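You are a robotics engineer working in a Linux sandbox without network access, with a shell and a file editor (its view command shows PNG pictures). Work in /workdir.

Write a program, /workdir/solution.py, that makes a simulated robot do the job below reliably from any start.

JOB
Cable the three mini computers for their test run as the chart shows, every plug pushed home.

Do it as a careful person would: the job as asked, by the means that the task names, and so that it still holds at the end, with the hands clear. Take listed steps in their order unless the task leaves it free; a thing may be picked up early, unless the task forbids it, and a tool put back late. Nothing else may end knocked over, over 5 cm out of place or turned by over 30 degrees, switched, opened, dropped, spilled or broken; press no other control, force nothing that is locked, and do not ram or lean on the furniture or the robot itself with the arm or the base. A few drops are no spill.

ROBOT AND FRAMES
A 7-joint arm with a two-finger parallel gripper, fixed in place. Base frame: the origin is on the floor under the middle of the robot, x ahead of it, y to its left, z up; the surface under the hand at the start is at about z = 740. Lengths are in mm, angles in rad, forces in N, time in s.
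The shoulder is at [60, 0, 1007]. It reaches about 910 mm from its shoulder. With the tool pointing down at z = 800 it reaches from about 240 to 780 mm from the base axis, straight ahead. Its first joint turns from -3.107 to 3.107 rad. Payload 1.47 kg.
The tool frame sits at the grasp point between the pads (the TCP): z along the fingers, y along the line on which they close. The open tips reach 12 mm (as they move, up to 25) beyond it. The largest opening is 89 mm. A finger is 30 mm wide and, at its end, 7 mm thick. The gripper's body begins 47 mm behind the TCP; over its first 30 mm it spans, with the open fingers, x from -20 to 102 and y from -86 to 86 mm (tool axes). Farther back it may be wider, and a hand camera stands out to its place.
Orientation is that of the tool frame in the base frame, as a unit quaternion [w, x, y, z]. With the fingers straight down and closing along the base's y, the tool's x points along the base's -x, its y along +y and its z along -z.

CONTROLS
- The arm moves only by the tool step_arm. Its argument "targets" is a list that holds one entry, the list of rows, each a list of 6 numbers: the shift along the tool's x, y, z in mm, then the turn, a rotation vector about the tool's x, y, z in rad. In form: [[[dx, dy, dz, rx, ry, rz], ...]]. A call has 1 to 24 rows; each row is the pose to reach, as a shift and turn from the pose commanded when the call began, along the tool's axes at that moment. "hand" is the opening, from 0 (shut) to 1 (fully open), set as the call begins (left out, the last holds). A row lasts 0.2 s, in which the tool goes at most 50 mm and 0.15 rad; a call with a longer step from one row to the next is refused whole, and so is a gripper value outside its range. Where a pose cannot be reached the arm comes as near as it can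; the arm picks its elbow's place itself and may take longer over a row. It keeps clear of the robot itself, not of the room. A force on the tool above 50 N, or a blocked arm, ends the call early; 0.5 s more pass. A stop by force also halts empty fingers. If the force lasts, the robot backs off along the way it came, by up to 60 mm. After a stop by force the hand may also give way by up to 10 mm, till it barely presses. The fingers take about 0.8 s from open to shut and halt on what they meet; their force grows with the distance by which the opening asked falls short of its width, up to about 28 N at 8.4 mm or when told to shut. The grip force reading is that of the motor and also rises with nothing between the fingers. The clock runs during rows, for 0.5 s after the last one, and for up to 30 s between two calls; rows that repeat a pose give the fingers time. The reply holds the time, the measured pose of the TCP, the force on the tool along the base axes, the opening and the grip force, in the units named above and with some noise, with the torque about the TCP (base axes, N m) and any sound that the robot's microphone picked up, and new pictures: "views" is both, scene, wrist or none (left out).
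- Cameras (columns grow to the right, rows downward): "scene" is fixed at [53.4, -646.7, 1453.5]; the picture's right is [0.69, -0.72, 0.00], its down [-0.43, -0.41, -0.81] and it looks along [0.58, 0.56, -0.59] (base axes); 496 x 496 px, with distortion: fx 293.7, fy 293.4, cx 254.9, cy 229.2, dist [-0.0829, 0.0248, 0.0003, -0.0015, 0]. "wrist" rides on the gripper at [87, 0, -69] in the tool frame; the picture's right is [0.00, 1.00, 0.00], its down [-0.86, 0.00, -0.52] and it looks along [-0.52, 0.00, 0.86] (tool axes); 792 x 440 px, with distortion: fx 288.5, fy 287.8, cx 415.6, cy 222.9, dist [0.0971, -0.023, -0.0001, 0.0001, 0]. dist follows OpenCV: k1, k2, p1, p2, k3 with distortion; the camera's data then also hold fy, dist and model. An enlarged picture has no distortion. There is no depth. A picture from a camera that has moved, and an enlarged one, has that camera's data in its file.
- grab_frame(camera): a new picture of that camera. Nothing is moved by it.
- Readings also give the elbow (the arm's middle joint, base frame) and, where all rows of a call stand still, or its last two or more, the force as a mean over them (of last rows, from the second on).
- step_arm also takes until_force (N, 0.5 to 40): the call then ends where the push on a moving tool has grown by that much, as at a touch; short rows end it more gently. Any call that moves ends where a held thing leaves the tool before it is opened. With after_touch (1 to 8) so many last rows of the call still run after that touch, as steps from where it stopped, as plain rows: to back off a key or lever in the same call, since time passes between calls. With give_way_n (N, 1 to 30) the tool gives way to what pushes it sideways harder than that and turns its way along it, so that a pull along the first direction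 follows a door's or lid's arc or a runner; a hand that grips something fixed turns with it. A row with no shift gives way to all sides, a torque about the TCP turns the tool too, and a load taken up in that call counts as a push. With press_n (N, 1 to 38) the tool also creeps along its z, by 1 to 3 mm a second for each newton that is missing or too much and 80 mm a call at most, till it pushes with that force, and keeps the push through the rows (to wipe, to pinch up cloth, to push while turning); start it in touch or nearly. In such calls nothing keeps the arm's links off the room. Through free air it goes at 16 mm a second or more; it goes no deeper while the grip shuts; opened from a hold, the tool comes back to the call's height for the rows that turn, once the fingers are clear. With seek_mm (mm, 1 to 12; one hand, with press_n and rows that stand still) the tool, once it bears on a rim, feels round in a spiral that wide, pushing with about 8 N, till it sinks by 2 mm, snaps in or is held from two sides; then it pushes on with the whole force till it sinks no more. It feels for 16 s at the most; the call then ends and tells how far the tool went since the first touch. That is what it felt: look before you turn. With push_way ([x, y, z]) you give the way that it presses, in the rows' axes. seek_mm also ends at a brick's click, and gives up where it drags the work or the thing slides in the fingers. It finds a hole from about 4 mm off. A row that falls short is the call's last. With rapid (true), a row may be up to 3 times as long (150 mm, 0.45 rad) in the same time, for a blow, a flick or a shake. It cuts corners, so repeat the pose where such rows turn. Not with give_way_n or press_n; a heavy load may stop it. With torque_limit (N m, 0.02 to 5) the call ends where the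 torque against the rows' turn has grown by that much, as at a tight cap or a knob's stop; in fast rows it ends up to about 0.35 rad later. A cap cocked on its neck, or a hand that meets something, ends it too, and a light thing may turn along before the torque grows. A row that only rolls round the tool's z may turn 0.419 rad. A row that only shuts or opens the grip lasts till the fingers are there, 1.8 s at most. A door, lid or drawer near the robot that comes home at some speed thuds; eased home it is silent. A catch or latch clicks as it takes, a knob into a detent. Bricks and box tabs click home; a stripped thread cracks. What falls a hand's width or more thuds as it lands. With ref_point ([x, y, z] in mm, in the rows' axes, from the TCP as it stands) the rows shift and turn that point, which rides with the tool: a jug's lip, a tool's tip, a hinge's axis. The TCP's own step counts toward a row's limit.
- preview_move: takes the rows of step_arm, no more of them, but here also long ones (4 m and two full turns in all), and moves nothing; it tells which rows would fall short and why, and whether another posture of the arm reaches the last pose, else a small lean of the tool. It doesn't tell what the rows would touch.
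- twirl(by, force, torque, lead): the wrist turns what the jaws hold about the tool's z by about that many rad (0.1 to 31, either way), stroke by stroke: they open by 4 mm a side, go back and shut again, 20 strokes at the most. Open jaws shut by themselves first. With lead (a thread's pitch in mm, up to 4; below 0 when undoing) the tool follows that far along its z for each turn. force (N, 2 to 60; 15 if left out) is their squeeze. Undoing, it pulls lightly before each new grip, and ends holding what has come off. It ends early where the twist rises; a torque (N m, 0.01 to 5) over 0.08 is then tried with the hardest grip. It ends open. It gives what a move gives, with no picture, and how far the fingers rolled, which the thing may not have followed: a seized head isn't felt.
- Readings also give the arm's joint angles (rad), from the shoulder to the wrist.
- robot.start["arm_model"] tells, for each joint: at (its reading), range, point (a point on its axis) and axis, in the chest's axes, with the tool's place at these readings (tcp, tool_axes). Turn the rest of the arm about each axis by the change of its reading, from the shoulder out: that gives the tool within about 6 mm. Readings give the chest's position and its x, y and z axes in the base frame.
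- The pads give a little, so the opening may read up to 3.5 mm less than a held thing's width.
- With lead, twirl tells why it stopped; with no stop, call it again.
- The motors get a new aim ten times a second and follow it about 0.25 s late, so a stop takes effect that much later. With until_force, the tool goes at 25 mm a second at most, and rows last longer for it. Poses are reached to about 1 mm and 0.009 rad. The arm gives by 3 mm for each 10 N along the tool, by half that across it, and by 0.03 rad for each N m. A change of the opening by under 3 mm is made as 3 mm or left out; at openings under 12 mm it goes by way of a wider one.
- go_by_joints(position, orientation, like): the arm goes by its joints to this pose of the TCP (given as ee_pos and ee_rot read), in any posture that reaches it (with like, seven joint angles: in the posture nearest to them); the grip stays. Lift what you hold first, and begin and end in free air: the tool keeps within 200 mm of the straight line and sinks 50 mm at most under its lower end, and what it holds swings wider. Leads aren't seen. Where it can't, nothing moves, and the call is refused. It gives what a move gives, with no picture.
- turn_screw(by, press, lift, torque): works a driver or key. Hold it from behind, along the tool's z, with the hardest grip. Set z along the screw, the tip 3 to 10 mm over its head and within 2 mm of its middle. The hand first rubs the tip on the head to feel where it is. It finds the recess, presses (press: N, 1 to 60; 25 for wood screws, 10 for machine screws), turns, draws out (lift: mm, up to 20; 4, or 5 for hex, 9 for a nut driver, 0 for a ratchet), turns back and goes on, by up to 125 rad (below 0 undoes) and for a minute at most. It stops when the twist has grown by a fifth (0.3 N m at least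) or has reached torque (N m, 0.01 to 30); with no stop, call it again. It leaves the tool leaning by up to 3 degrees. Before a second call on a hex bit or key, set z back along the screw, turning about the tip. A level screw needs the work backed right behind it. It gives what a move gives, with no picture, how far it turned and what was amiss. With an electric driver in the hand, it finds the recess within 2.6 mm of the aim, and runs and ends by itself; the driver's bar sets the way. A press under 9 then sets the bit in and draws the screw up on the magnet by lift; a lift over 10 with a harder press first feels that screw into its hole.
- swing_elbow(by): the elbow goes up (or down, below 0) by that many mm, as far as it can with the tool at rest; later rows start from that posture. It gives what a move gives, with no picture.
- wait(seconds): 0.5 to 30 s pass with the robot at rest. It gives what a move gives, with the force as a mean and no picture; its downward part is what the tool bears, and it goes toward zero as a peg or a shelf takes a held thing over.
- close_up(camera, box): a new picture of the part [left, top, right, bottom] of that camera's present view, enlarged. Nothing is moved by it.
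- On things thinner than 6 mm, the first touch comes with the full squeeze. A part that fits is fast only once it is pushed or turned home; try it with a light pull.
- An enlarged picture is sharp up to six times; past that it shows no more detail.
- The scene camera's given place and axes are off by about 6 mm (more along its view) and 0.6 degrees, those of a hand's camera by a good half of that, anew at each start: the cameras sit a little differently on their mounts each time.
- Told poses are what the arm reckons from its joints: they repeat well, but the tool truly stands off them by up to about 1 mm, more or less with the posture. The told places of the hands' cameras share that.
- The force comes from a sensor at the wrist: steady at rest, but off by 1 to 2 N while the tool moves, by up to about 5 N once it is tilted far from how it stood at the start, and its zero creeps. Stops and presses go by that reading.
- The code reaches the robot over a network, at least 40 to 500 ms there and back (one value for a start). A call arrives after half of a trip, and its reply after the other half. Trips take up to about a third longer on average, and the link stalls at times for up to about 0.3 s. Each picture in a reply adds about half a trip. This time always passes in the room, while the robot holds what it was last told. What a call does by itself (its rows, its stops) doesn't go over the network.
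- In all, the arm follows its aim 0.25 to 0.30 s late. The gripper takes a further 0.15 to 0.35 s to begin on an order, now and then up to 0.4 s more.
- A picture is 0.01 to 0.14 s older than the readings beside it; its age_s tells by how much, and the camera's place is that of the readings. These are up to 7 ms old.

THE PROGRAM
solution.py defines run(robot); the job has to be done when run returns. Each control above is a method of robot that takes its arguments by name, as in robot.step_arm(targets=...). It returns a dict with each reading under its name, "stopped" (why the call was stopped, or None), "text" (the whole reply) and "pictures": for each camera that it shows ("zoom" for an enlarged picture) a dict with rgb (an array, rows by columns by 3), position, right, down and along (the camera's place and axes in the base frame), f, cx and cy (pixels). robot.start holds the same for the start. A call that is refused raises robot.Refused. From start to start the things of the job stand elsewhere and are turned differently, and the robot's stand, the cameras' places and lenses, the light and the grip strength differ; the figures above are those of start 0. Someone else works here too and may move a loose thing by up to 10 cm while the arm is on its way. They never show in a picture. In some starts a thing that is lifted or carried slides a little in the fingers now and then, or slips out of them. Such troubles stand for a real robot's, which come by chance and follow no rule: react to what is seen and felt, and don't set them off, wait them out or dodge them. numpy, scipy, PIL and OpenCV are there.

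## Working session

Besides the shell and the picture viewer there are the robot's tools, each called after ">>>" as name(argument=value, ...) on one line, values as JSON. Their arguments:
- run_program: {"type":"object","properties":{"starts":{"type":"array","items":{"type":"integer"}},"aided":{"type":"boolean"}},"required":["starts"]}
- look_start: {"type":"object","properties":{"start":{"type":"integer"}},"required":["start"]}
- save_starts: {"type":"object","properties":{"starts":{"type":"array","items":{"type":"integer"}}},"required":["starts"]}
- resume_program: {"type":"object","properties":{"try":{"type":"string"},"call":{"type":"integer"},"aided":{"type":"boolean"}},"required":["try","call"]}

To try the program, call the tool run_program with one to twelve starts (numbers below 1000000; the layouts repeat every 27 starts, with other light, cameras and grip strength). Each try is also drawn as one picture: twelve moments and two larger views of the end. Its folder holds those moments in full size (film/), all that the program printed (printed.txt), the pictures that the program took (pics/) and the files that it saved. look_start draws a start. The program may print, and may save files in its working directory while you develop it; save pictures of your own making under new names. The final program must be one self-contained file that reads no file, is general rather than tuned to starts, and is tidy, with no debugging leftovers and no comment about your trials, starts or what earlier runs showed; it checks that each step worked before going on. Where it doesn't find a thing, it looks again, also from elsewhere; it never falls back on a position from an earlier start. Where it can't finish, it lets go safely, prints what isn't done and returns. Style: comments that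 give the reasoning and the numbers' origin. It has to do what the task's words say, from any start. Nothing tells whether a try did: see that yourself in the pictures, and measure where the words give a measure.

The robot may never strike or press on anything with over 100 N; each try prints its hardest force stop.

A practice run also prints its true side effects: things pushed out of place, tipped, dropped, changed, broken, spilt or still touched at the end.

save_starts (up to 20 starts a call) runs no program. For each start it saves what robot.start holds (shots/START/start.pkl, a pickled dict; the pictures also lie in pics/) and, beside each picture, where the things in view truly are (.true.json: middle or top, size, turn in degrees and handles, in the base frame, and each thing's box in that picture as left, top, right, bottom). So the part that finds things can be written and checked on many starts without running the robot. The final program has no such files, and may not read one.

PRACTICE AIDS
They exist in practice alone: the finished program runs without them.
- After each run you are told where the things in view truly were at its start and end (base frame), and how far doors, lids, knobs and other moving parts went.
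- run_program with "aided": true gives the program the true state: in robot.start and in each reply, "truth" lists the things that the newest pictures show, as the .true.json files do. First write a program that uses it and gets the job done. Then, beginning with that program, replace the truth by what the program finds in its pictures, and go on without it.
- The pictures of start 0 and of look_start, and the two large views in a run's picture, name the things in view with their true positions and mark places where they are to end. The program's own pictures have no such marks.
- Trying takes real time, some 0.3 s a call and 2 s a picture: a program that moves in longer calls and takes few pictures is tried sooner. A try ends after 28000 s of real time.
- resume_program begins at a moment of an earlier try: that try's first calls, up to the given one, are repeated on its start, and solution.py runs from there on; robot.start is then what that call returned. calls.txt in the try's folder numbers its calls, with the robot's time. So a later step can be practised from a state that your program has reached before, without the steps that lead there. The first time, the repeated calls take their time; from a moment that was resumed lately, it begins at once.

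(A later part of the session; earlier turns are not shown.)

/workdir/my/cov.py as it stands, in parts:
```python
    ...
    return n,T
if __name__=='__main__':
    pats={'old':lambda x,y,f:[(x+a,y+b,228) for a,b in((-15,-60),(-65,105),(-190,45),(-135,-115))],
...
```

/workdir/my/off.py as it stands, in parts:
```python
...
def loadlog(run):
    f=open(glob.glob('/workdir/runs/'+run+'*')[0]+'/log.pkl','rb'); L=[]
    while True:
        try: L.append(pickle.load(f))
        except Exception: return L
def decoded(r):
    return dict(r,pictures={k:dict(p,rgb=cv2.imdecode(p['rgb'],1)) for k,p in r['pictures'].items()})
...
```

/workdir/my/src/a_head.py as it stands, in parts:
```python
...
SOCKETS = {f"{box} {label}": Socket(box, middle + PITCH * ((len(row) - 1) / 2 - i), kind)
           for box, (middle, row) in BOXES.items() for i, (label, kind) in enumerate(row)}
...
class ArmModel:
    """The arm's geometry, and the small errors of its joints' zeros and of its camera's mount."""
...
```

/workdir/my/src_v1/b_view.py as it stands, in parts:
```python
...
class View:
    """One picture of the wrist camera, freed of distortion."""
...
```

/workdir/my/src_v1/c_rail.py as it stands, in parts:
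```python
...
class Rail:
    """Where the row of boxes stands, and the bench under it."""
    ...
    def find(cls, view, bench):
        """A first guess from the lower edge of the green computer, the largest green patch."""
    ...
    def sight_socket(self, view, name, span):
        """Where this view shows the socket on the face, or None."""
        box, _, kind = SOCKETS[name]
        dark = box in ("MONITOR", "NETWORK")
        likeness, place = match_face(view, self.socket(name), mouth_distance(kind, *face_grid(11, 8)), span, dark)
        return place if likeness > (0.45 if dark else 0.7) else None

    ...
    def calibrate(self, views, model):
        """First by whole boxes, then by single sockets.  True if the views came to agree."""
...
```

```bash
cd /workdir/my; cat src/d_scene.py src/f_grasp.py; cat debug.py
```

```text
# ---------------------------------------------------------------- plugs and cords

EDGE_RADIUS = 1.5    # the rounding of a plug body's edges


class Plug:
    """A plug's pose: the middle of its body, and axes with x toward the nose and z up."""

    def __init__(self, colour, centre, axes):
        self.colour, self.kind = colour, KIND[colour]
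        self.centre, self.axes = np.array(centre, float), axes
        self.half = np.array([BODY, self.kind.width, self.kind.height]) / 2
        self.score = 0.0
        self.socket = None      # its name, once the plug sits in one

    @property
    def yaw(self):
        return np.arctan2(self.axes[1, 0], self.axes[0, 0])

    @property
    def pitch(self):
        return np.arcsin(self.axes[2, 0])

    @property
    def roll(self):
        return np.arctan2(self.axes[2, 1], self.axes[2, 2])

    @property
    def tail(self):
        """Where the cord leaves the boot."""
        return self.centre - self.axes[:, 0] * (BODY / 2 + BOOT)

    def outline(self, eye):
        """Points on the plug's outline as seen from eye, and their outward normals."""
        eye = (eye - self.centre) @ self.axes
        core = self.half - EDGE_RADIUS
        points, normals = [], []
        for along, a, b in ((0, 1, 2), (1, 2, 0), (2, 0, 1)):
            for sign_a, sign_b in itertools.product((1, -1), repeat=2):
                facing_a, facing_b = sign_a * eye[a] - core[a], sign_b * eye[b] - core[b]
                if facing_a * facing_b >= 0:     # on the outline just one of an edge's faces is seen
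                    continue
                corner, normal = np.zeros(3), np.zeros(3)
                corner[[a, b]] = sign_a * core[a], sign_b * core[b]
                normal[[a, b]] = unit(np.array([sign_a * abs(facing_b), sign_b * abs(facing_a)]))
                for s in np.linspace(-0.85, 0.85, int(core[along] / 1.3)) * core[along]:
                    points.append(corner + s * np.eye(3)[along] + EDGE_RADIUS * normal)
                    normals.append(normal)
        # The boot tapers from a radius of 4.25 to 2.75.
        boot = np.array([(-BODY / 2 - s, 0, 0) for s in np.linspace(0.2, 1, 5) * BOOT])
        radius = np.linspace(3.95, 2.75, 5)[:, None]
        side = unit(np.cross((1, 0, 0), eye))
        points, normals = np.array(points), np.array(normals)
        # Leave out what the boot covers of the body's outline, and the body of the boot's.
        by_boot = (points[:, 0] < -core[0] + 0.1) & (abs(points @ side) < 5.5) & (normals[:, 0] < -0.3)
        points, normals = points[~by_boot], normals[~by_boot]
        for sign in (1, -1):
            flank = boot + sign * radius * side
            reach = (-BODY / 2 - flank[:, :1]) / (eye - flank)[:, :1]
            behind_body = (abs(flank + reach * (eye - flank))[:, 1:] < self.half[1:] + 1).all(1)
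            points = np.r_[points, flank[~behind_body]]
            normals = np.r_[normals, np.tile(sign * side, ((~behind_body).sum(), 1))]
        return points @ self.axes.T + self.centre, normals @ self.axes.T

    def edges(self, views, span):
        """Along each outline normal: what the pixels are, in steps of 0.4 mm."""
        steps = np.arange(-span, span + 0.01, 0.4)
        found = []
        for view in views:
            points, normals = self.outline(view.position)
            labels = view.sample(view.labels, points[:, None] + steps[:, None] * normals[:, None], cv2.INTER_NEAREST)
            found.append((points, normals, labels))
        return (*(np.concatenate(part) for part in zip(*found)), steps)

    def fit(self, views, bench):
        """Move the plug till its outline lies on the pictures' edges from its colour to the bench."""
        views = sorted((v for v in views if v.sample(v.labels, self.centre[None, None], cv2.INTER_NEAREST)),
                       key=lambda v: np.linalg.norm(v.position - self.centre))[:6]
        if len(views) < 2:
            return self
        for span in (6.0, 6.0, 4.8, 4.0, 3.2, 2.8, 2.8):
            points, normals, labels, steps = self.edges(views, span)
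            own, bare = labels == self.colour, labels == BENCH
            edge = own[:, :-3] & own[:, 1:-2] & bare[:, 2:-1] & bare[:, 3:]
            offsets = np.where(edge, steps[1:-2] + 0.2, np.inf)
            offset = offsets[np.arange(len(points)), abs(offsets).argmin(1)]
            seen = np.isfinite(offset)
            if seen.sum() < 15:
                return self
            offset = offset[seen]
            rows = np.c_[normals, np.cross(points - self.centre, normals)][seen]
            weight = 1 / np.sqrt(1 + (offset / (0.15 * span)) ** 2)
            # Mild priors: it lies level, and not in the bench.
            lowest = self.centre[2] - abs(self.axes[2]) @ (self.half - EDGE_RADIUS) - EDGE_RADIUS - bench
            level = heading(self.yaw)
            prior = np.array([np.r_[0, 0, 0, 8 * level], np.r_[0, 0, 0, 8 * np.cross(level, (0, 0, 1))],
                              np.r_[0, 0, 3 * (lowest < 0), 0, 0, 0]])
            wanted = -8 * wrap(4 * self.roll) / 4, -8 * self.pitch, -3 * min(lowest, 0)
            damping = np.diag([0.5] * 3 + [5.0] * 3)
            step = np.linalg.lstsq(np.r_[rows * weight[:, None], prior, damping],
                                   np.r_[offset * weight, wanted, np.zeros(6)], rcond=None)[0]
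            self.centre = self.centre + step[:3]
            self.axes = turn(step[3:]) @ self.axes
        self.score = self.likeness(views)
        # Pitch is seen to about 3 degrees only; a plug that low and that level lies flat.
        if abs(self.centre[2] - bench - self.half[2]) < 1.6 and abs(self.pitch) < 0.13:
            self.centre[2], self.axes = bench + self.half[2], frame(self.yaw, 0, self.roll)
        return self

    def likeness(self, views):
        """1 where the outline has the plug's colour inside it and the bench outside, all round."""
        _, _, labels, _ = self.edges(views, 1.6)
        inner, outer = labels[:, 0], labels[:, -1]
        agree = np.sum((inner == self.colour) & (outer == BENCH))
        touching = np.sum((inner == self.colour) & (outer > BENCH) & (outer != self.colour))
        hidden = np.sum((inner > BENCH) & (inner != self.colour))
        known = np.sum((inner != UNKNOWN) & (outer != UNKNOWN))
        return (agree + 0.8 * touching + 0.4 * hidden - 1.5 * np.sum(inner == BENCH)) / (known + 5)


class Scene:
    """The space over the bench, carved by several views into cells of each lead's colour."""
    CELL = np.array([1.5, 1.5, 3.0])
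    LEVELS = 21      # up to just above the sockets

    def __init__(self, views, rail, near, far):
        self.views, self.rail = views, rail
        self.origin = np.array([*near, rail.bench + CORD_RADIUS])
        nx, ny = np.ceil((np.array(far) - near) / self.CELL[:2]).astype(int)
        warps = [[view.matrix @ np.c_[(0, self.CELL[1], 0), (self.CELL[0], 0, 0),
                                      self.origin + (0, 0, level * self.CELL[2]) - view.position]
                  for level in range(self.LEVELS)] for view in views]

        def spread(image, levels):
            """Each cell gets the value of the pixel that looks through it."""
            flags = cv2.INTER_NEAREST | cv2.WARP_INVERSE_MAP
            return np.array([cv2.warpPerspective(image, warp, (ny, nx), flags=flags) for warp in levels])

        votes = np.zeros((BLACK + 1, self.LEVELS, nx, ny), np.uint8)
        for view, levels in zip(views, warps):
            cells = spread(view.labels, levels)
            for label in range(BENCH, BLACK + 1):
                votes[label] += cells == label
        most, bare, seen = votes[YELLOW:].max(0), votes[BENCH], votes.sum(0, dtype=np.uint8)
        support = most * ((most >= 2) & (most >= 5 * bare) & (2 * most >= seen))
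        # Two views can meet in a ghost.  A cell is kept if, for some view, nothing
        # along its line of sight is borne out by more views.
        solid = np.zeros(support.shape, bool)
        for view, levels in zip(views, warps):
            best = np.max([cv2.warpPerspective(plane, warp, view.size, flags=cv2.INTER_NEAREST)
                           for plane, warp in zip(support, levels)], 0)
            best = spread(cv2.dilate(best, square(3)) * (view.labels > BENCH), levels)
            solid |= (best > 0) & (support >= np.minimum(best, 4))
        cells = np.where(solid, YELLOW + votes[YELLOW:].argmax(0), np.where(seen > 1, BENCH, UNKNOWN))
        self.cells = np.ascontiguousarray(cells.astype(np.uint8).transpose(1, 2, 0))
        self.well_seen = seen[2] >= 2
        parts, _ = ndimage.label(self.cells > BENCH, np.ones((3, 3, 3)))
        real = (np.bincount(parts.ravel()) >= 40)[parts] & (parts > 0)      # 40 cells are 10 mm of cord
        self.obstacles = self.origin + np.argwhere(real) * self.CELL, self.cells[real]
        self.tolls = {}

    def at(self, points, cells=None):
        cells = self.cells if cells is None else cells
        index = np.rint((points - self.origin) / self.CELL).astype(int)
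        index[..., 2] = np.maximum(index[..., 2], 0)
        inside = ((index >= 0) & (index < cells.shape)).all(-1)
        index[~inside] = 0
        return cells[index[..., 0], index[..., 1], index[..., 2]] * inside

    def find_plugs(self, colour):
        """Plugs are where the colour is too thick for a cord; each such place is tried all ways round."""
        kind = KIND[colour]
        thick = ndimage.uniform_filter((self.cells == colour).astype(np.float32), (7, 7, 3))
        body = lattice(np.linspace(-12, 12, 7), np.array([-1, 0, 1]) * (kind.width / 2 - 1.5), (-3, 3)).reshape(-1, 3)
        boot = lattice(np.linspace(-16, -28, 7), (-1, 1), (0,)).reshape(-1, 3)
        around = np.r_[lattice(np.linspace(-12, 12, 5), np.array([-1, 1]) * (kind.width / 2 + 3), (0,)).reshape(-1, 3),
                       lattice((-20, -24), (-6.5, 6.5), (0,)).reshape(-1, 3),
                       lattice((19, 23), (-4.5, 4.5), (0,)).reshape(-1, 3)]
        shape = np.r_[body, boot, around]
        weights = np.r_[[1 / len(body)] * len(body), [0.4 / len(boot)] * len(boot), [-0.5 / len(around)] * len(around)]
        frames = np.array([frame(yaw) for yaw in np.arange(0, 2 * np.pi, np.pi / 12)])
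        shifts = lattice(np.arange(-9, 9.1, 3), (-2, 0, 2), (-3, 0, 3)).reshape(-1, 3)
        turned = np.einsum("fij,spj->fspi", frames, shifts[:, None] + shape)
        plugs = []
        for _ in range(12):
            cell = np.array(np.unravel_index(thick.argmax(), thick.shape))
            if thick.max() < 0.6:
                break
            i, j, k = np.maximum(cell - (7, 7, 5), 0)
            thick[i:cell[0] + 8, j:cell[1] + 8, k:cell[2] + 6] = 0
            spot = self.origin + cell * self.CELL
            if any(p.score > 0.7 and np.linalg.norm(spot - p.centre) < 16 for p in plugs):
                continue
            fits = (self.at(spot + turned) == colour) @ weights
            ways = fits.max(1)
            for f in np.argsort(-ways * (ways >= ndimage.maximum_filter1d(ways, 5, mode="wrap")))[:2]:
                if ways[f] > 0.6:
                    centre = spot + frames[f] @ shifts[fits[f].argmax()]
                    plugs.append(Plug(colour, centre, frames[f]).fit(self.views, self.rail.bench))
        kept = []
        for plug in sorted(plugs, key=lambda p: -p.score):
            if plug.score > 0.3 and all(np.linalg.norm(plug.centre - p.centre) > 13 for p in kept):
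                kept.append(plug)
        return kept

    def trace(self, start, ends):
        """Follow the cord from the plug start.  For each of ends: (cost, path) of the best way to it.

        A beam search over place and heading.  Leaving the colour and bending cost; the cord's known
        length tells its own far end from a neighbour's where cords cross or run side by side.
        """
        if start.colour not in self.tolls:
            own = ndimage.uniform_filter((self.cells == start.colour).astype(np.float32), (3, 3, 1))
            covered = ndimage.maximum_filter((self.cells != BENCH) & (self.cells != start.colour), (3, 3, 3))
            self.tolls[start.colour] = (1 - np.minimum(1.5 * own, 1)) * np.where(covered, 0.25, 1).astype(np.float32) - 0.25
        tolls, length, stride = self.tolls[start.colour], CORD_LENGTH[start.colour], 5.0
        bend, climb = lattice(np.linspace(-0.48, 0.48, 9), (-3.0, 0.0, 3.0)).reshape(-1, 2).T
        place, yaw, cost = start.tail[None], np.array([start.yaw + np.pi]), np.zeros(1)
        history, best = [], [(np.inf, None)] * len(ends)
        for step in range(1, int((length + 30) / stride)):
            parent = np.repeat(np.arange(len(yaw)), len(bend))
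            yaw = (yaw[:, None] + bend).ravel()
            rise = np.tile(climb, len(place))
            place = place[parent] + heading(yaw) * np.sqrt(stride ** 2 - 0.5 * rise ** 2)[:, None]
            place[:, 2] = np.maximum(place[:, 2] + rise, self.origin[2])
            cost = (cost[:, None] + 2 * bend ** 2 + 0.03 * abs(climb)).ravel() + self.at(place, tolls) + 0.25
            order = np.argsort(cost)[:4000]
            state = np.rint(np.c_[place[order] / (3, 3, 4), yaw[order] / 0.24]).astype(np.int64)
            keep = order[np.sort(np.unique(state @ (10 ** 9, 10 ** 6, 10 ** 3, 1), return_index=True)[1])[:500]]
            place, yaw, cost = place[keep], yaw[keep], cost[keep]
            history.append((place, parent[keep]))
            for k, end in enumerate(ends):
                offset = (end.tail - place) @ end.axes
                total = (cost + np.sum((offset / (5, 3, 5)) ** 2, 1) + (wrap(yaw - end.yaw) / 0.4) ** 2
                         + ((step * stride + offset[:, 0] - length) / 7) ** 2)
                if total.min() < best[k][0]:
                    path, i = [], total.argmin()
                    for places, parents in history[::-1]:
                        path.append(places[i])
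                        i = parents[i]
                    best[k] = total.min(), np.array([start.tail] + path[::-1])
        return best


# ---------------------------------------------------------------- choosing a grasp

TIP = 24.8           # how far the nearly shut fingertips reach beyond the TCP
FINGER = 15.0        # half a finger's width
HOVER = 80.0         # the fingertips clear the boxes (74 high) and the arched cords (50) from here
# The hand by height above its tips: its reach forward, backward (the camera) and beyond a pad.
HAND = np.array([(0, 15, 15, 8), (12, 15, 15, 8), (16, 15, 15, 13), (38, 15, 15, 14), (47, 15, 15, 21),
                 (56, 17, 17, 34), (66, 18, 18, 42), (70, 20, 102, 48), (100, 38, 102, 54)], float).T
ENTRIES = np.array([(0, 0, 0)] + [r * heading(a) for r in (12, 24, 36, 50) for a in np.arange(8) * np.pi / 4])


def depth_in_hand(points, opening):
    """How deep these points (tool axes) lie in the hand, with the space between its fingers."""
    height = TIP - points[..., 2]
    front, back, side = (np.interp(height, HAND[0], row) for row in HAND[1:])
    depth = np.minimum(np.minimum(front + points[..., 0], back - points[..., 0]), opening / 2 + side - abs(points[..., 1]))
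    return np.where(height > 0, depth, -np.inf)


class Grasp:
    """A way to take a plug, or a stretch of cord, from above, in terms of that thing's pose."""

    def __init__(self, back, gaps, tilt, shallow):
        self.back = back          # of the fingers' middle, behind the thing's
        self.gaps = gaps          # left and right of it before the fingers shut
        self.tilt = tilt
        self.shallow = shallow    # the fingertips stay above a cord that lies beside it
        self.entry = ENTRIES[0]   # where the fingers come down, to slide in from there
        self.cost = 0.12 * max(back - 6.5, 0) + 0.12 * (10 - sum(gaps)) + 0.05 * abs(gaps[0] - gaps[1])
        self.cost += 2 * tilt + shallow * (0.8 + 6 * tilt)

    def opening(self, thing):
        return 2 * thing.half[1] + sum(self.gaps)

    def pose(self, thing, bench):
        tool = tool_frame(thing.yaw, thing.pitch + self.tilt)
        point = thing.centre + frame(thing.yaw, thing.pitch) @ (-self.back, (self.gaps[0] - self.gaps[1]) / 2, 0)
        corner = max(bench + 0.8, point[2] - (0.8 if self.shallow else 7.5))
        tips = corner + FINGER * abs(tool[2, 0])
        return point + tool[:, 2] * ((tips - point[2]) / tool[2, 2] - TIP), tool


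def plan_grasp(thing, scene, fixed, backs, tilts):
    """The cheapest grasp.  A cord under a finger costs about 5; fixed points must be left alone."""
    points, colours = scene.obstacles
    near = np.linalg.norm(points[:, :2] - thing.centre[:2], axis=1) < 110
    points, colours = points[near], colours[near]
    fixed = fixed[np.linalg.norm(fixed[:, :2] - thing.centre[:2], axis=1) < 170]
    # The thing's own cells bulge by some 3 mm to its sides, and by up to 20 toward the cameras.
    x, y, z = ((points - thing.centre) @ frame(thing.yaw, thing.pitch)).T
    own = (abs(y) < thing.half[1] + 3.5) & (z < thing.half[2] + 20) & (x < thing.half[0] + 8) & (colours == thing.colour)
    points, arched = points[~own], z[~own] > thing.half[2] + 5
    low, high = points[~arched], points[arched][::2]
    low[:, 2] = np.maximum(low[:, 2] - 3.75, scene.rail.bench + 2 * CORD_RADIUS)   # cells stand too tall
    # On the way out the thing must not catch under a cord or a seated plug.
    tip = thing.half[0] + thing.kind.nose
    x, y, z = np.moveaxis((np.r_[high, fixed] - thing.centre - ENTRIES[:, None]) @ frame(thing.yaw), -1, 0)
    snags = np.sum((x > -thing.half[0]) & (x < tip + 2) & (abs(y) < thing.half[1] + 2) & (z > 0), 1) / 10
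    snags += np.where(ENTRIES.any(1), 0.6 + np.linalg.norm(ENTRIES, axis=1) / 40, 0)
    grasps = [Grasp(*choice) for choice in itertools.product(
        backs, ((5, 5), (2, 6), (6, 2), (2.5, 2.5)), tilts, (False, True))]
    for grasp in grasps:
        tcp, tool = grasp.pose(thing, scene.rail.bench)
        grasp.cost += np.clip(depth_in_hand((low - tcp) @ tool, grasp.opening(thing)) / 2 + 0.25, 0, 1).sum() / 12
        grasp.cost += 20 * (depth_in_hand((fixed - tcp) @ tool, grasp.opening(thing)) > -2.5).any()
    best = None
    for grasp in sorted(grasps, key=lambda g: g.cost):
        if best and grasp.cost >= best.cost:
            break
        tcp, tool = grasp.pose(thing, scene.rail.bench)
        starts, opening = tcp + ENTRIES[:, None], grasp.opening(thing)
        costs = snags + np.clip(depth_in_hand((high - starts) @ tool, opening) / 3 + 0.7, 0, 1).sum(1) / 10
        costs += 20 * (depth_in_hand((fixed - starts) @ tool, opening) > -2.5).any(1)
        grasp.entry, grasp.cost = ENTRIES[costs.argmin()], grasp.cost + costs.min()
        best = min(best or grasp, grasp, key=lambda g: g.cost)
    return best


# ================================================================ development only
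import pickle, time, traceback
np.set_printoptions(suppress=True, precision=2, linewidth=200)
_PAL = np.array([(90,90,90),(235,235,235),(0,200,230),(40,40,220),(40,170,40),(220,90,30),(0,0,0)], np.uint8)
_NAMES = '? bench yellow red green blue black'.split()
class _Tap:
    def __init__(s, robot):
        s.r = robot; s.start = robot.start; s.Refused = robot.Refused; s.n = 0
        s.f = open('log.pkl', 'wb'); s.t = open('trace.txt', 'w'); s.dump('start', {}, robot.start); s.depth = 0; s.clock = 0
    def dump(s, name, kw, r):
        r = dict(r); r['pictures'] = {k: dict(p, rgb=cv2.imencode('.png', np.ascontiguousarray(p['rgb']), [cv2.IMWRITE_PNG_COMPRESSION, 1])[1]) for k, p in r.get('pictures', {}).items()}
        pickle.dump((name, kw, r), s.f); s.f.flush()
    def say(s, *a):
        print(*a, file=s.t, flush=True)
    def __getattr__(s, name):
        def call(**kw):
            r = getattr(s.r, name)(**kw); s.n += 1; s.dump(name, kw, r)
            if 'seek_mm' in kw: _event('seek')
            if 'pop' in r.get('text', '').partition('heard')[2][:30]: _event('POP')
            if 'ee_pos' in r:
                s.clock = r['clock']
                extra = [l[:70] for l in r['text'].splitlines() if l.startswith(('heard', 'the tool went', 'stops so'))]
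                s.say('      #%d %.0fs' % (s.n, r['clock']), name[:4], {k: (round(v, 2) if isinstance(v, float) else v) for k, v in kw.items() if k in ('hand', 'until_force', 'seek_mm', 'press_n')},
                      r['ee_pos'], 'F', r['force'], 'op', r['opening'], 'j', r['joint angles'][0], r['joint angles'][6], 'REACH' * ('out of reach' in r['text']), (r['stopped'] or '')[:60], *extra)
            return r
        return call
def _topview(sc, k=2):
    c = sc.cells; occ = np.zeros(c.shape, bool); occ[tuple(np.rint((sc.obstacles[0] - sc.origin) / sc.CELL).astype(int).T)] = True
    top = c.shape[2] - 1 - occ[..., ::-1].argmax(-1)
    lab = np.where(occ.any(-1), np.take_along_axis(c, top[..., None], -1)[..., 0], np.where(sc.well_seen, 1, 0))
    im = _PAL[lab].astype(float); h = np.where(occ.any(-1), top, 0)[..., None] / 30.
    im = (im * (1 - h) + h * np.array([255, 0, 255])).astype(np.uint8)
    im = cv2.resize(im[::-1, ::-1], None, fx=k, fy=k, interpolation=cv2.INTER_NEAREST)
    def px(p):
        p = np.asarray(p, float); i = (p[..., :2] - sc.origin[:2]) / sc.CELL[:2]
        return np.stack([(c.shape[1] - 0.5 - i[..., 1]) * k, (c.shape[0] - 0.5 - i[..., 0]) * k], -1).round().astype(np.int32)
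    return im, px
def _drawplug(im, px, p, col=(255, 0, 255)):
    c = np.array([(1, 1), (1, -1), (-1, -1), (-1, 1)]) * p.half[:2] @ p.axes[:, :2].T + p.centre
    cv2.polylines(im, [px(c)], True, col, 1); cv2.line(im, tuple(map(int, px(p.centre))), tuple(map(int, px(p.centre + 24 * p.axes[:, 0]))), col, 1)
    cv2.putText(im, '%.2f' % p.score, tuple(map(int, px(p.centre + 32 * p.axes[:, 0]) + [-12, 0])), 0, 0.4, col, 1)
def _show(x):
    if isinstance(x, Plug): return '<%s %s y%.0f p%.0f r%.0f s%.2f %s>' % (_NAMES[x.colour], x.centre.round(1), *np.degrees([x.yaw, x.pitch, x.roll]), x.score, x.socket or '')
    if isinstance(x, Grasp): return '<grasp c%.1f b%.0f %s t%.2f %s e%s>' % (x.cost, x.back, x.gaps, x.tilt, 'shallow' if x.shallow else '', x.entry[:2].round())
    if isinstance(x, Lead): return 'Lead(%s %s n%d)' % (_show(x.ends[0]), _show(x.ends[1]), len(x.path))
    if isinstance(x, Link): return x.left + '-' + x.right
    if isinstance(x, Scene): return 'scene'
    if isinstance(x, float): return '%.2f' % x
    if isinstance(x, np.ndarray): return str(x.round(1)) if x.size < 10 else 'array'
    if isinstance(x, (tuple, list)): return '(' + ', '.join(map(_show, x)) + ')' if not (x and isinstance(x[0], View)) else '%d views' % len(x)
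    return str(x)[:40]
_TAP = None; _EVENTS = []; _IM = [None]
def _hook(cls, name, after=None):
    f = getattr(cls, name)
    def g(self, *a, **k):
        t = time.process_time(); r = f(self, *a, **k)
        _TAP.say('%s%s -> %s [%.1fs]' % (name, _show(a), _show(r), time.process_time() - t))
        if after: after(self, a, r)
        return r
    setattr(cls, name, g)
def _stock(job, a, r):
    sc, found = r; im, px = _topview(sc, 2 if len(a) > 2 else 1.5)
    for lead in found:
        cv2.polylines(im, [px(lead.path)], False, (255, 255, 0), 1)
        for p in lead.ends: _drawplug(im, px, p)
    name = 'top_%03d.png' % _TAP.n; cv2.putText(im, name[:-4], (4, 14), 0, 0.5, (0, 255, 255), 1); cv2.imwrite(name, im); _IM[0] = im, px, name
def _drawgrasp(job, thing, g):
    im, px, name = _IM[0]; tcp, tool = g.pose(thing, job.rail.bench); w = g.opening(thing) / 2
    for e, col in ((g.entry, (0, 200, 200)), (0, (0, 128, 255))):
        for s in (1, -1):
            cv2.polylines(im, [px(np.array([(15, s * w, TIP), (15, s * (w + 8), TIP), (-15, s * (w + 8), TIP), (-15, s * w, TIP)]) @ tool.T + tcp + e)], True, col, 1)
    cv2.putText(im, _show(g), (4, 30), 0, 0.45, (0, 255, 255), 1); cv2.imwrite(name, im)
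def _event(text): _EVENTS.append('%s@%d' % (text, _TAP.n))
_hook(Job, 'take_stock', _stock)
_hook(Job, 'best_option', lambda j, a, r: r and _drawgrasp(j, r.plug, r.grasp))
_hook(Job, 'take', lambda j, a, r: (_drawgrasp(j, *a), r or _event('take-fail')))
_hook(Job, 'pick', lambda j, a, r: r or _event('pick-fail'))
_hook(Job, 'insert', lambda j, a, r: r or _event('insert-fail'))
for _n in ('pull_out', 'put_down', 'survey_all', 'press_again'): _hook(Job, _n, lambda j, a, r, n=_n: _event(n))
for _n in ('choose', 'push_home', 'free_spot', 'prepare'): _hook(Job, _n)
_hook(Job, 'inspect', lambda j, a, r: _TAP.say('doubtful', j.doubtful)); STEPS = 28
_hook(Rail, 'calibrate')
if INHAND:
    _settle = Arm.settle
    def _settle2(self, *a):
        r = _settle(self, *a)
        if self.reply['finger_force'] > 15: self.note(self.robot.step_arm(targets=[[[0.0] * 6]], views='wrist'))
        return r
    Arm.settle = _settle2
_work = Job.work
def _work2(job, steps):
    _work(job, steps); _event('END snaps=%d pops=%d' % (job.arm.heard['snap'], job.arm.heard['pop']))
    face, green = job.rail.state[:2]; job.turn_to(-200)
    views = [job.look_from(face - dx, green + dy, h).label(job.rail) for dx, dy, h in ((110, 20, 228), (240, -40, 250), (150, -130, 228), (260, -230, 250), (110, -280, 228), (200, -350, 228))]
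    sc = Scene(views, job.rail, (face - 300, green - 420), (face + 10, green + 160)); im, px = _topview(sc, 1); out = []
    hubs = [job.home('HUB ' + k, BLACK) for k in 'ABC']
    for c, col in (('RED', (0, 0, 255)), ('GREEN', (0, 200, 0)), ('BLUE', (255, 100, 0))):
        r = sc.trace(job.home(c + ' 12V', BLACK), hubs); k = int(np.argmin([x[0] for x in r])); out.append('%s%.0f' % ('ABC'[k], r[k][0]))
        if r[k][1] is not None: cv2.polylines(im, [px(r[k][1])], False, col, 1)
    cv2.imwrite('final.png', im); _EVENTS.append('black:' + ','.join(out))
Job.work = _work2
_run = run
def run(robot):
    global _TAP
    _TAP = _Tap(robot); _EVENTS.clear()
    try: _run(_TAP)
    except Exception:
        _TAP.say(traceback.format_exc()); print(traceback.format_exc()[-900:])
    print('calls', _TAP.n, 'clock', _TAP.clock, *_EVENTS)
```

```bash
cd /workdir/my; cat off.py tr.py ins.py; ls /workdir /workdir/runs 2>/dev/null | head -80; nproc
```

```text
# offline harness: execute the src files into one namespace
import glob,pickle,os,sys,time
_src=''.join(open(f).read() for f in sorted(glob.glob('/workdir/my/src/*.py')))
exec(compile(_src,'src','exec'))
np.set_printoptions(suppress=True,precision=2,linewidth=200)
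S7=(10,18,23,12,3,20,25,4,22,8,13,24)
PAL=np.array([(90,90,90),(235,235,235),(0,200,230),(40,40,220),(40,170,40),(220,90,30),(0,0,0)],np.uint8)
def load7(st):
    s,log=pickle.load(open(f'/workdir/runs/007_start{st}/log.pkl','rb'))
    mount=ArmModel(s); V=[View(r,mount) for t,r in log if t in('over','cal')]
    rail=Rail.find(V[0],740.); g=rail.state[:2].copy(); ok=rail.calibrate(V,mount); assert ok
    views=[View(r,mount).label(rail) for t,r in log if t=='survey']
    T=[]
    for t,r in log:
        for q in r['truth']:
            if 'plug' in q['name'] and not any(np.linalg.norm(np.array(q['centre'])-o['centre'])<5 for o in T): T.append(q)
    return rail,mount,views,T,g
def topview(sc,k=2):
    c=sc.cells; occ=c>BENCH; top=c.shape[2]-1-occ[...,::-1].argmax(-1)
    lab=np.where(occ.any(-1),np.take_along_axis(c,top[...,None],-1)[...,0],np.where(sc.well_seen,1,0))
    im=PAL[lab].astype(float); h=np.where(occ.any(-1),top,0)[...,None]/30.
    im=(im*(1-h)+h*np.array([255,0,255])).astype(np.uint8)
    im=cv2.resize(im[::-1,::-1],None,fx=k,fy=k,interpolation=cv2.INTER_NEAREST)
    def px(p):
        p=np.asarray(p,float); i=(p[...,:2]-sc.origin[:2])/sc.CELL[:2]
        return np.stack([(c.shape[1]-0.5-i[...,1])*k,(c.shape[0]-0.5-i[...,0])*k],-1).round().astype(np.int32)
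    return im,px
def drawplug(im,px,p,col=(255,0,255),txt=None):
    h=p.half; c=np.array([(1,1),(1,-1),(-1,-1),(-1,1)])*h[:2]@p.axes[:,:2].T+p.centre
    cv2.polylines(im,[px(c)],True,col,1); cv2.line(im,tuple(map(int,px(p.centre))),tuple(map(int,px(p.centre+24*p.axes[:,0]))),col,1)
    cv2.putText(im,txt or '%.2f'%p.score,tuple(map(int,px(p.centre+32*p.axes[:,0])+[-12,0])),0,0.4,col,1)
def truthplug(q):
    col={'yel':YELLOW,'red':RED,'gre':GREEN,'blu':BLUE,'bla':BLACK}[q['name'][:3]]
    a=np.radians(q['yaw']+90); c=np.array(q['centre'])+heading(a)*(12-KIND[col].nose)/2
    return col,c,a
def crop(v,p,half=45,k=3):
    u=v.project(p.centre if hasattr(p,'centre') else np.array(p,float)); M=np.array([[k,0,k*(half-u[0])],[0,k,k*(half-u[1])]],float); n=2*half*k
    a=cv2.warpAffine(v.rgb[...,::-1],M,(n,n),flags=cv2.INTER_NEAREST); b=cv2.warpAffine(PAL[v.labels],M,(n,n),flags=cv2.INTER_NEAREST)
    if hasattr(p,'centre'):
        for q in v.project(p.outline(v.position)[0])@M[:,:2].T+M[:,2]:
            for im in(a,b): cv2.circle(im,tuple(map(int,q.round())),1,(255,0,255),-1)
    return np.vstack([a,b])
def nearviews(views,c,n=6):
    c=np.array(c,float)
    return sorted((v for v in views if v.sample(v.labels,c[None,None],0)),key=lambda v:np.linalg.norm(v.position-c))[:n]
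def loadlog(run):
    f=open(glob.glob('/workdir/runs/'+run+'*')[0]+'/log.pkl','rb'); L=[]
    while True:
        try: L.append(pickle.load(f))
        except Exception: return L
def decoded(r):
    return dict(r,pictures={k:dict(p,rgb=cv2.imdecode(p['rgb'],1)) for k,p in r['pictures'].items()})
def short(r):
    return '; '.join(l for l in r['text'].splitlines() if not l.startswith(('chest','joints allow','clock','opening','finger_force')))
import sys,re
# tr.py run a b [all]: trace lines between calls a and b; survey moves are left out
d,a,b=sys.argv[1],int(sys.argv[2]),int(sys.argv[3]); n=0; mode=sys.argv[4] if len(sys.argv)>4 else ''
import glob
d=glob.glob('/workdir/runs/'+d+'*')[0]
for l in open(d+'/trace.txt'):
    m=re.match(r'\s+#(\d+)',l)
    if m: n=int(m[1])
    if not a<=n<=b: continue
    if m and (mode=='top' or ("'hand': 1.0" in l and mode!='all')): continue
    if l.startswith(('pick(','choose')) and mode!='all': continue
    l=l.rstrip().replace("np.float64","").replace("the force on the tool changed by as much a","FORCE").replace("stopped in row","@").replace("until_force","u").replace("'","").replace("the tool went since the first touch","went").replace('      #','#').replace(' step','')
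    if l.startswith('best_option'): l='option '+l[l.index('scene) ->')+9:]
    l=re.sub(r'^(insert|put_down)\(\(<[^>]*>, ',r'\1(',l); l=re.sub(r'\) -> \(<[^>]*>, ',') -> (',l) if l.startswith('take(') else l
    print(re.sub(r' \[\d+\.\ds\]$','',l)[:250])
# per insertion: travel from the settled front pose (minus 4 = depth of nose) and force at each stage
from off import *
import re
for run in sys.argv[1:]:
  for d in sorted(glob.glob('/workdir/runs/'+run+'*')):
    L=loadlog(os.path.basename(d)); names=re.findall(r'^insert.*, ([A-Z0-9 ]+)\) -> (\w+)',open(d+'/trace.txt').read(),re.M); print(d)
    i=0;k=0
    while i<len(L):
        if L[i][1].get('press_n')==14 and 'hand' not in L[i-1][1]:
            p0=np.array(L[i-2][2]['ee_pos']); f0=np.array(L[i-2][2]['force']); s=''; j=i-1
            while 'hand' not in L[j][1] and j<i+9:
                r=L[j][2]; p=np.array(r['ee_pos'])-p0; F=np.array(r['force'])-f0
                s+=' %s%.1f/%.0f%s'%('S' if 'seek_mm' in L[j][1] else '',p[0]-4,-F[0],'*' if 'snap' in r['text'].partition('heard')[2][:20] else ''); j+=1
            r=L[i][2]; p=np.array(r['ee_pos'])-p0; F=np.array(r['force'])-f0
            print('%4d y%5.0f op%.0f dy%5.1f dz%5.1f Fy%5.1f Fz%5.1f |'%(i,p0[1],r['opening'],p[1],p[2],F[1],F[2]),s); i=j
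        i+=1
/workdir:
my
pics
runs
shots
solution.py
start0

/workdir/runs:
002_start1
004_start0
005_start0
006_start0
007_start10
007_start12
007_start13
007_start18
007_start20
007_start22
007_start23
007_start24
007_start25
007_start3
007_start4
007_start8
008_start0
009_start0
010_start0
010_start24
011_start28
011_start29
011_start32
011_start33
011_start34
011_start36
011_start38
011_start39
2
```

```bash
cd /workdir/my; for s in 28 29 32 33 34 36 38 39; do echo == $s; grep -E '^(calibrate|take_stock)' ../runs/011_start$s/trace.txt | head -2 | cut -c1-420; done; ls ../runs/011_start33 | head -20; python3 ins.py 011_start33 011_start29
```

```text
== 28
calibrate(22 views, <<run_path>.ArmModel object at 0x7f7cb48) -> True [0.7s]
take_stock(12 views, (2, 3, 4, 5, 6)) -> (scene, (Lead(<yellow [540.4 454.8 748.1] y10 p6 r-4 s0.89 > <yellow [549.5 413.9 746.4] y12 p0 r5 s0.85 > n87), Lead(<red [579.1 275.9 746.9] y-13 p0 r-2 s0.93 > <red [569.5 234.8 746.9] y-13 p0 r-1 s0.95 > n78), Lead(<green [462.8 184.4 746.9] y1 p0 r-2 s0.95 > <green [467.1 145.5 746.9] y4 p0 r-5 s0.97 > n79), Lead(<blue [521.6  86.8 746.9] y-29 p0 r-3 s0.93 > <blue [498.8 
== 29
calibrate(22 views, <<run_path>.ArmModel object at 0x7fcef94) -> True [0.8s]
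take_stock(12 views, (2, 3, 4, 5, 6)) -> (scene, (Lead(<yellow [498.2 296.4 746.2] y12 p-0 r-2 s0.78 > <yellow [506.4 255.2 746.2] y12 p0 r5 s0.83 > n86), Lead(<red [560.6 191.5 746.7] y-6 p0 r-3 s0.95 > <red [557.3 149.9 746.7] y-5 p-0 r-0 s0.94 > n78), Lead(<green [563.9  48.6 746.7] y16 p0 r2 s0.91 > <green [575.1   7.8 746.7] y15 p0 r-3 s0.97 > n79), Lead(<blue [583.4 -90.7 746.7] y-0 p0 r-7 s0.95 > <blue [ 583.4
== 32
calibrate(22 views, <<run_path>.ArmModel object at 0x7fb23fe) -> True [1.0s]
take_stock(12 views, (2, 3, 4, 5, 6)) -> (scene, (Lead(<yellow [472.7 288.5 746.4] y-22 p0 r0 s0.94 > <yellow [457.7 249.6 746.4] y-21 p0 r-3 s0.86 > n87), Lead(<red [479.7 189.4 746.9] y25 p0 r3 s0.93 > <red [493.9 149.7 746.9] y28 p0 r1 s0.91 > n78), Lead(<green [558.5  70.3 746.9] y-16 p0 r-4 s0.93 > <green [547.2  28.9 746.9] y-16 p0 r-4 s0.95 > n79), Lead(<blue [475.5  26.2 746.9] y12 p0 r-4 s0.95 > <blue [484.3
== 33
calibrate(22 views, <<run_path>.ArmModel object at 0x7f35986) -> True [0.8s]
take_stock(12 views, (2, 3, 4, 5, 6)) -> (scene, (Lead(<yellow [563.1 398.8 747.5] y-12 p-0 r-1 s0.85 > <yellow [554.  357.8 747.5] y-14 p0 r-2 s0.89 > n87), Lead(<red [480.5 264.3 748. ] y-10 p0 r-3 s0.96 > <red [473.  222.7 748. ] y-11 p0 r-1 s0.93 > n78), Lead(<green [549.9 152.8 748. ] y-8 p-0 r-6 s0.91 > <green [544.7 111.2 748. ] y-8 p0 r1 s0.89 > n79), Lead(<blue [494.5  71.6 748. ] y11 p0 r2 s0.93 > <blue [50
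== 34
calibrate(22 views, <<run_path>.ArmModel object at 0x7f67736) -> True [0.9s]
take_stock(12 views, (2, 3, 4, 5, 6)) -> (scene, (Lead(<yellow [474.6 287.2 746.3] y14 p0 r3 s0.94 > <yellow [485.3 246.6 746.3] y14 p0 r-4 s0.96 > n86), Lead(<red [560.2 221.9 746.8] y17 p0 r-3 s0.96 > <red [572.9 181.8 746.8] y17 p0 r-0 s0.96 > n78), Lead(<green [568.7 101.1 746.8] y18 p-0 r-3 s0.97 > <green [582.   61.3 746.8] y18 p0 r-5 s0.95 > n79), Lead(<blue [537.1  10.6 746.8] y11 p0 r-3 s0.97 > <blue [542.3 
== 36
calibrate(22 views, <<run_path>.ArmModel object at 0x7f930ee) -> True [0.7s]
take_stock(12 views, (2, 3, 4, 5, 6)) -> (scene, (Lead(<yellow [525.  250.5 746.8] y8 p0 r5 s0.52 > <yellow [530.7 208.  748.9] y4 p9 r-4 s0.44 > n87), Lead(<red [560.4  97.5 747.3] y8 p0 r-0 s0.89 > <red [567.1  55.9 747.3] y8 p-0 r-1 s0.92 > n78), Lead(<green [493.3  15.3 747.3] y-19 p0 r-6 s0.82 > <green [480.7 -24.3 747.3] y-20 p0 r-3 s0.75 > n79), Lead(<blue [ 506.1 -102.8  747.3] y-1 p0 r-0 s0.91 > <blue [ 506.
== 38
calibrate(22 views, <<run_path>.ArmModel object at 0x7f2ef9d) -> True [0.9s]
take_stock(12 views, (2, 3, 4, 5, 6)) -> (scene, (Lead(<yellow [516.7 228.1 748.7] y-23 p8 r-3 s0.71 > <yellow [501.8 189.5 747. ] y-22 p0 r1 s0.91 > n86), Lead(<red [583.7 168.4 747.5] y-3 p-0 r-2 s0.85 > <red [581.8 126.1 747.5] y-3 p0 r-5 s0.83 > n78), Lead(<green [527.9  33.8 747.5] y-13 p0 r-2 s0.84 > <green [518.4  -7.7 747.5] y-14 p0 r-8 s0.66 > n79), Lead(<blue [532.2 -99.5 747.5] y-7 p0 r-4 s0.88 > <blue [ 5
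== 39
calibrate(22 views, <<run_path>.ArmModel object at 0x7f50ddf) -> True [1.0s]
take_stock(12 views, (2, 3, 4, 5, 6)) -> (scene, (Lead(<yellow [470.  351.4 746.1] y-7 p0 r2 s0.91 > <yellow [464.5 309.4 746.1] y-8 p0 r2 s0.92 > n87), Lead(<red [493.2 223.7 746.6] y-9 p0 r-4 s0.92 > <red [487.  182.2 746.6] y-9 p0 r-3 s0.91 > n78), Lead(<green [418.9 125.8 746.6] y-20 p0 r-5 s0.89 > <green [377.3  44.4 746.6] y-43 p0 r5 s0.76 > n79), Lead(<blue [516.   46.8 746.6] y-25 p0 r-4 s0.91 > <blue [499.8 
calls.txt
film
film.png
final.png
log.pkl
pics
printed.txt
solution.py
top_029.png
top_035.png
top_060.png
top_084.png
top_111.png
top_135.png
top_160.png
top_188.png
top_220.png
top_256.png
top_277.png
top_299.png
/workdir/runs/011_start33
  45 y  300 op15 dy -1.0 dz -1.9 Fy -3.5 Fz  2.1 |  0.3/3 6.1/13 6.9/23 13.2/28* 15.9/38 15.3/12
  70 y  173 op15 dy -1.1 dz -0.3 Fy -4.4 Fz  5.3 |  1.1/2 7.3/16 11.4/22* 12.2/31 11.9/7
  97 y  263 op15 dy  0.1 dz -1.2 Fy -4.4 Fz  1.2 |  1.3/-0 10.9/11 12.7/24* 13.2/30 12.9/9
 124 y   46 op15 dy -1.2 dz -0.5 Fy -3.4 Fz  3.4 |  0.0/1 9.7/10* 11.4/24 11.2/4
 148 y  227 op15 dy -0.6 dz -0.2 Fy -2.5 Fz  0.7 |  1.5/0 11.1/10 13.0/22* 13.4/31 13.0/8
 170 y  -80 op15 dy -0.4 dz -0.4 Fy -0.6 Fz  5.2 |  -1.3/7 -1.2/15 -1.4/3 0.1/1 S8.4/1 10.6/18 13.7/30* 16.0/36 15.3/9
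 203 y  376 op21 dy  1.7 dz  0.1 Fy -1.8 Fz  3.9 |  -0.8/4 -0.5/14 -0.8/6 -1.1/4 S3.5/1 4.2/24 4.7/30 15.6/2* 16.1/39 15.7/10
 232 y   10 op21 dy  0.2 dz -1.7 Fy  0.1 Fz  3.9 |  -0.5/4 0.0/14 -0.2/4 -0.4/3 S7.0/0 15.9/23 15.9/29 16.1/38 16.3/39 16.4/44
 385 y -212 op12 dy -1.7 dz -2.2 Fy  2.0 Fz  2.8 |  0.7/2 1.2/16 0.7/6 0.4/4 S6.5/2 7.0/22 7.5/32 9.6/38 11.1/39 14.8/37
 444 y  100 op12 dy -0.5 dz -1.0 Fy -2.0 Fz  4.1 |  1.9/3 6.2/14 10.5/24* 10.9/30 10.6/8
 471 y -249 op12 dy -0.7 dz  0.6 Fy  1.7 Fz  5.2 |  -0.8/5 2.2/15 7.6/24* 8.0/32 7.7/10
 498 y  -26 op12 dy -1.7 dz -0.1 Fy -0.9 Fz  5.3 |  0.3/4 3.4/15 8.8/24* 9.1/30 8.8/9
 522 y -285 op12 dy -0.6 dz -0.4 Fy  3.5 Fz  5.9 |  1.4/2 1.8/16 1.6/5 1.6/0 S7.1/8 10.1/23* 10.6/30 10.3/10
 569 y -153 op12 dy -1.0 dz  0.0 Fy -0.5 Fz  4.5 |  -0.2/3 8.2/12* 8.5/22 8.4/8
/workdir/runs/011_start29
  49 y  197 op15 dy  0.7 dz -1.0 Fy -1.1 Fz  4.3 |  1.6/1 12.3/11* 12.6/22 12.4/6
  70 y   71 op15 dy -0.1 dz  0.1 Fy  0.2 Fz  1.2 |  1.0/1 10.7/10* 12.0/21 11.9/5
  91 y  -56 op15 dy -0.1 dz -0.2 Fy  0.3 Fz  3.4 |  0.7/1 9.8/10* 11.6/19 11.4/5
 116 y  162 op15 dy -0.2 dz -0.4 Fy -0.3 Fz  2.7 |  1.2/2 10.2/10* 11.6/22 11.4/5
 140 y -183 op15 dy -0.2 dz -0.8 Fy  4.0 Fz  6.0 |  -0.6/6 -0.4/15 -0.7/4 -0.8/3 S4.9/0 5.4/23 5.7/30 17.4/36* 19.3/37 18.8/13
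 170 y  125 op15 dy  1.0 dz  0.2 Fy -0.1 Fz  2.5 |  1.5/2 11.4/10* 12.3/24 12.1/2
 197 y  274 op21 dy  1.3 dz -0.9 Fy -3.2 Fz  5.6 |  0.2/5 2.4/14 7.5/20* 8.2/32 7.8/8
 226 y  -93 op21 dy  0.3 dz -2.7 Fy  0.8 Fz  3.7 |  -2.3/10 -2.1/14 -2.3/5 -2.3/4 S1.5/12 2.9/21 7.4/27* 10.6/36 10.3/10
 257 y -314 op12 dy -0.2 dz -0.5 Fy  4.0 Fz  4.6 |  0.1/5 4.9/12 8.0/21* 8.6/29 8.3/9
 284 y   -1 op12 dy -0.5 dz -0.6 Fy  0.3 Fz  4.8 |  -0.1/5 0.2/15 0.0/3 0.1/2 S4.2/15 8.6/23* 8.9/31 8.5/5
 316 y -351 op12 dy  0.2 dz -0.8 Fy  5.7 Fz  5.3 |  0.1/5 0.6/15 0.4/4 0.1/1 S4.3/9 8.6/22* 9.0/29 8.7/8
 348 y -129 op12 dy  0.2 dz -1.9 Fy  2.4 Fz  3.6 |  0.0/3 3.6/14 5.2/21 7.4/30 10.7/38 11.0/38 18.7/28* 18.5/9
 378 y -387 op12 dy  0.4 dz -0.6 Fy  6.4 Fz  4.4 |  0.0/4 6.5/12* 8.1/23 8.0/6
 402 y -255 op12 dy -1.1 dz  0.1 Fy  3.1 Fz  4.9 |  -0.3/4 -0.1/14 -0.3/6 -0.6/3 S4.7/10 5.1/23 5.5/31 7.4/38 7.8/38 15.7/27
```

```bash
cd /workdir/my; cat > calchk.py <<'E'
from off import *
def recal(run):
    L=loadlog(run); model=ArmModel(L[0][2]); V=[]
    for n,kw,r in L[1:]:
        if 'wrist' in r.get('pictures',{}): V.append(View(decoded(r),model))
        if len(V)==23: break
    rail=Rail.find(V[0],740.); V=V[1:]
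    sockets=V[0:5]+V[11:16]; bench=V[5:11]+V[16:22]
    ok=rail.calibrate(sockets+bench,model)
    return L,model,rail,sockets,bench
if __name__=='__main__':
  for run in sys.argv[1:]:
    L,model,rail,sockets,bench=recal(run)
    print(run, 'state',rail.state[:3],rail.state[3:5]*1000,'err',(model.errors[:7]*1000).round(1),model.errors[7:10],(model.errors[10:]*1000).round(1), 'n',[sum(rail.sight_socket(v,n,2.5) is not None for n in SOCKETS) for v in sockets+bench],flush=True)
E
python3 calchk.py 011_start28 011_start29 011_start32 011_start33 011_start34 011_start36 011_start38 011_start39 010_start0 010_start24
```

```text
011_start28 state [629.05  57.8  787.39] [-0.53  0.13] err [-0.2 -0.5  0.9 -0.2  0.5  0.1  0.3] [ 1.49  2.28 -2.11] [-3.5  1.8  1.9] n [11, 6, 5, 8, 8, 10, 6, 6, 8, 7, 2, 0, 0, 4, 4, 0, 4, 0, 0, 5, 6, 0]
011_start29 state [629.61 -92.86 787.21] [0.25 0.02] err [-0.2 -1.1 -0.2  0.8 -0.7 -0.3  0.7] [-2.    0.64  2.84] [1.  2.6 4.4] n [10, 6, 6, 8, 7, 10, 6, 5, 8, 8, 3, 0, 0, 6, 7, 0, 2, 0, 0, 4, 6, 0]
011_start32 state [629.8  -42.21 787.42] [ 0.16 -0.09] err [-0.   0.2  0.3  0.4  0.1 -0.2 -0.4] [-1.78 -2.13  0.3 ] [-6.4  1.7 -1.5] n [10, 6, 5, 8, 8, 10, 6, 6, 8, 7, 1, 0, 0, 4, 6, 0, 3, 0, 0, 6, 4, 0]
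011_start33 state [629.61  10.   788.46] [-2.76  3.42] err [ 0.1  0.7  0.9 -0.2 -0.7  1.1  0.4] [ 1.39  1.52 -1.26] [-2.8  3.   3. ] n [11, 6, 5, 7, 8, 10, 6, 6, 8, 7, 2, 0, 0, 4, 5, 0, 3, 0, 0, 5, 6, 0]
011_start34 state [630.02 -42.23 787.26] [-0.45 -0.18] err [-0.1 -0.3 -1.7 -1.3 -0.6  0.3  0.2] [ 2.51 -0.14 -2.34] [-2.1  1.7  1.4] n [10, 6, 6, 8, 7, 11, 6, 5, 8, 8, 3, 0, 0, 5, 4, 0, 2, 0, 0, 4, 6, 0]
011_start36 state [ 629.29 -141.74  787.77] [ 0.09 -0.14] err [ 0.2 -1.5  0.4 -0.3  1.1  1.7 -0.5] [-0.39  3.02 -0.02] [-3.8 -0.6 -6.3] n [10, 6, 6, 8, 7, 10, 6, 5, 8, 8, 3, 0, 0, 5, 6, 0, 2, 0, 0, 4, 5, 0]
011_start38 state [680.64 -92.51 787.98] [-0.16 -0.79] err [-0.  -0.6 -0.3 -0.2 -1.1 -0.1  0.5] [ 2.95  0.71 -0.84] [1.3 0.8 3.3] n [10, 6, 5, 8, 8, 10, 6, 6, 8, 7, 2, 0, 0, 3, 5, 0, 3, 0, 0, 5, 5, 0]
011_start39 state [579.27   6.81 787.12] [ 1.08 -0.41] err [ 0.   0.3  0.2  1.1  1.5 -0.4 -0.3] [ 5.04  0.73 -2.4 ] [ 4.5 -2.  -3.9] n [11, 6, 5, 8, 8, 10, 6, 6, 8, 7, 2, 0, 0, 4, 5, 0, 3, 0, 0, 5, 6, 0]
010_start0 state [679.97 -90.89 787.25] [-0.66  0.23] err [ 0.1  0.1 -0.3 -2.3  0.1  0.9 -0.4] [-2.9  -2.16  4.18] [-0.7  7.6 -2.7] n [10, 6, 6, 8, 7, 10, 6, 5, 8, 8, 3, 0, 0, 6, 4, 0, 4, 0, 0, 4, 6, 0]
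010_start24 state [679.18 -41.36 787.44] [-0.47  0.2 ] err [-0.1 -0.9  0.2 -0.8  0.1  1.   0.5] [0.2  1.46 0.42] [ 3.7 -3.7  3.6] n [11, 6, 5, 8, 8, 10, 6, 6, 8, 7, 2, 0, 0, 4, 6, 0, 3, 0, 0, 6, 5, 0]
```

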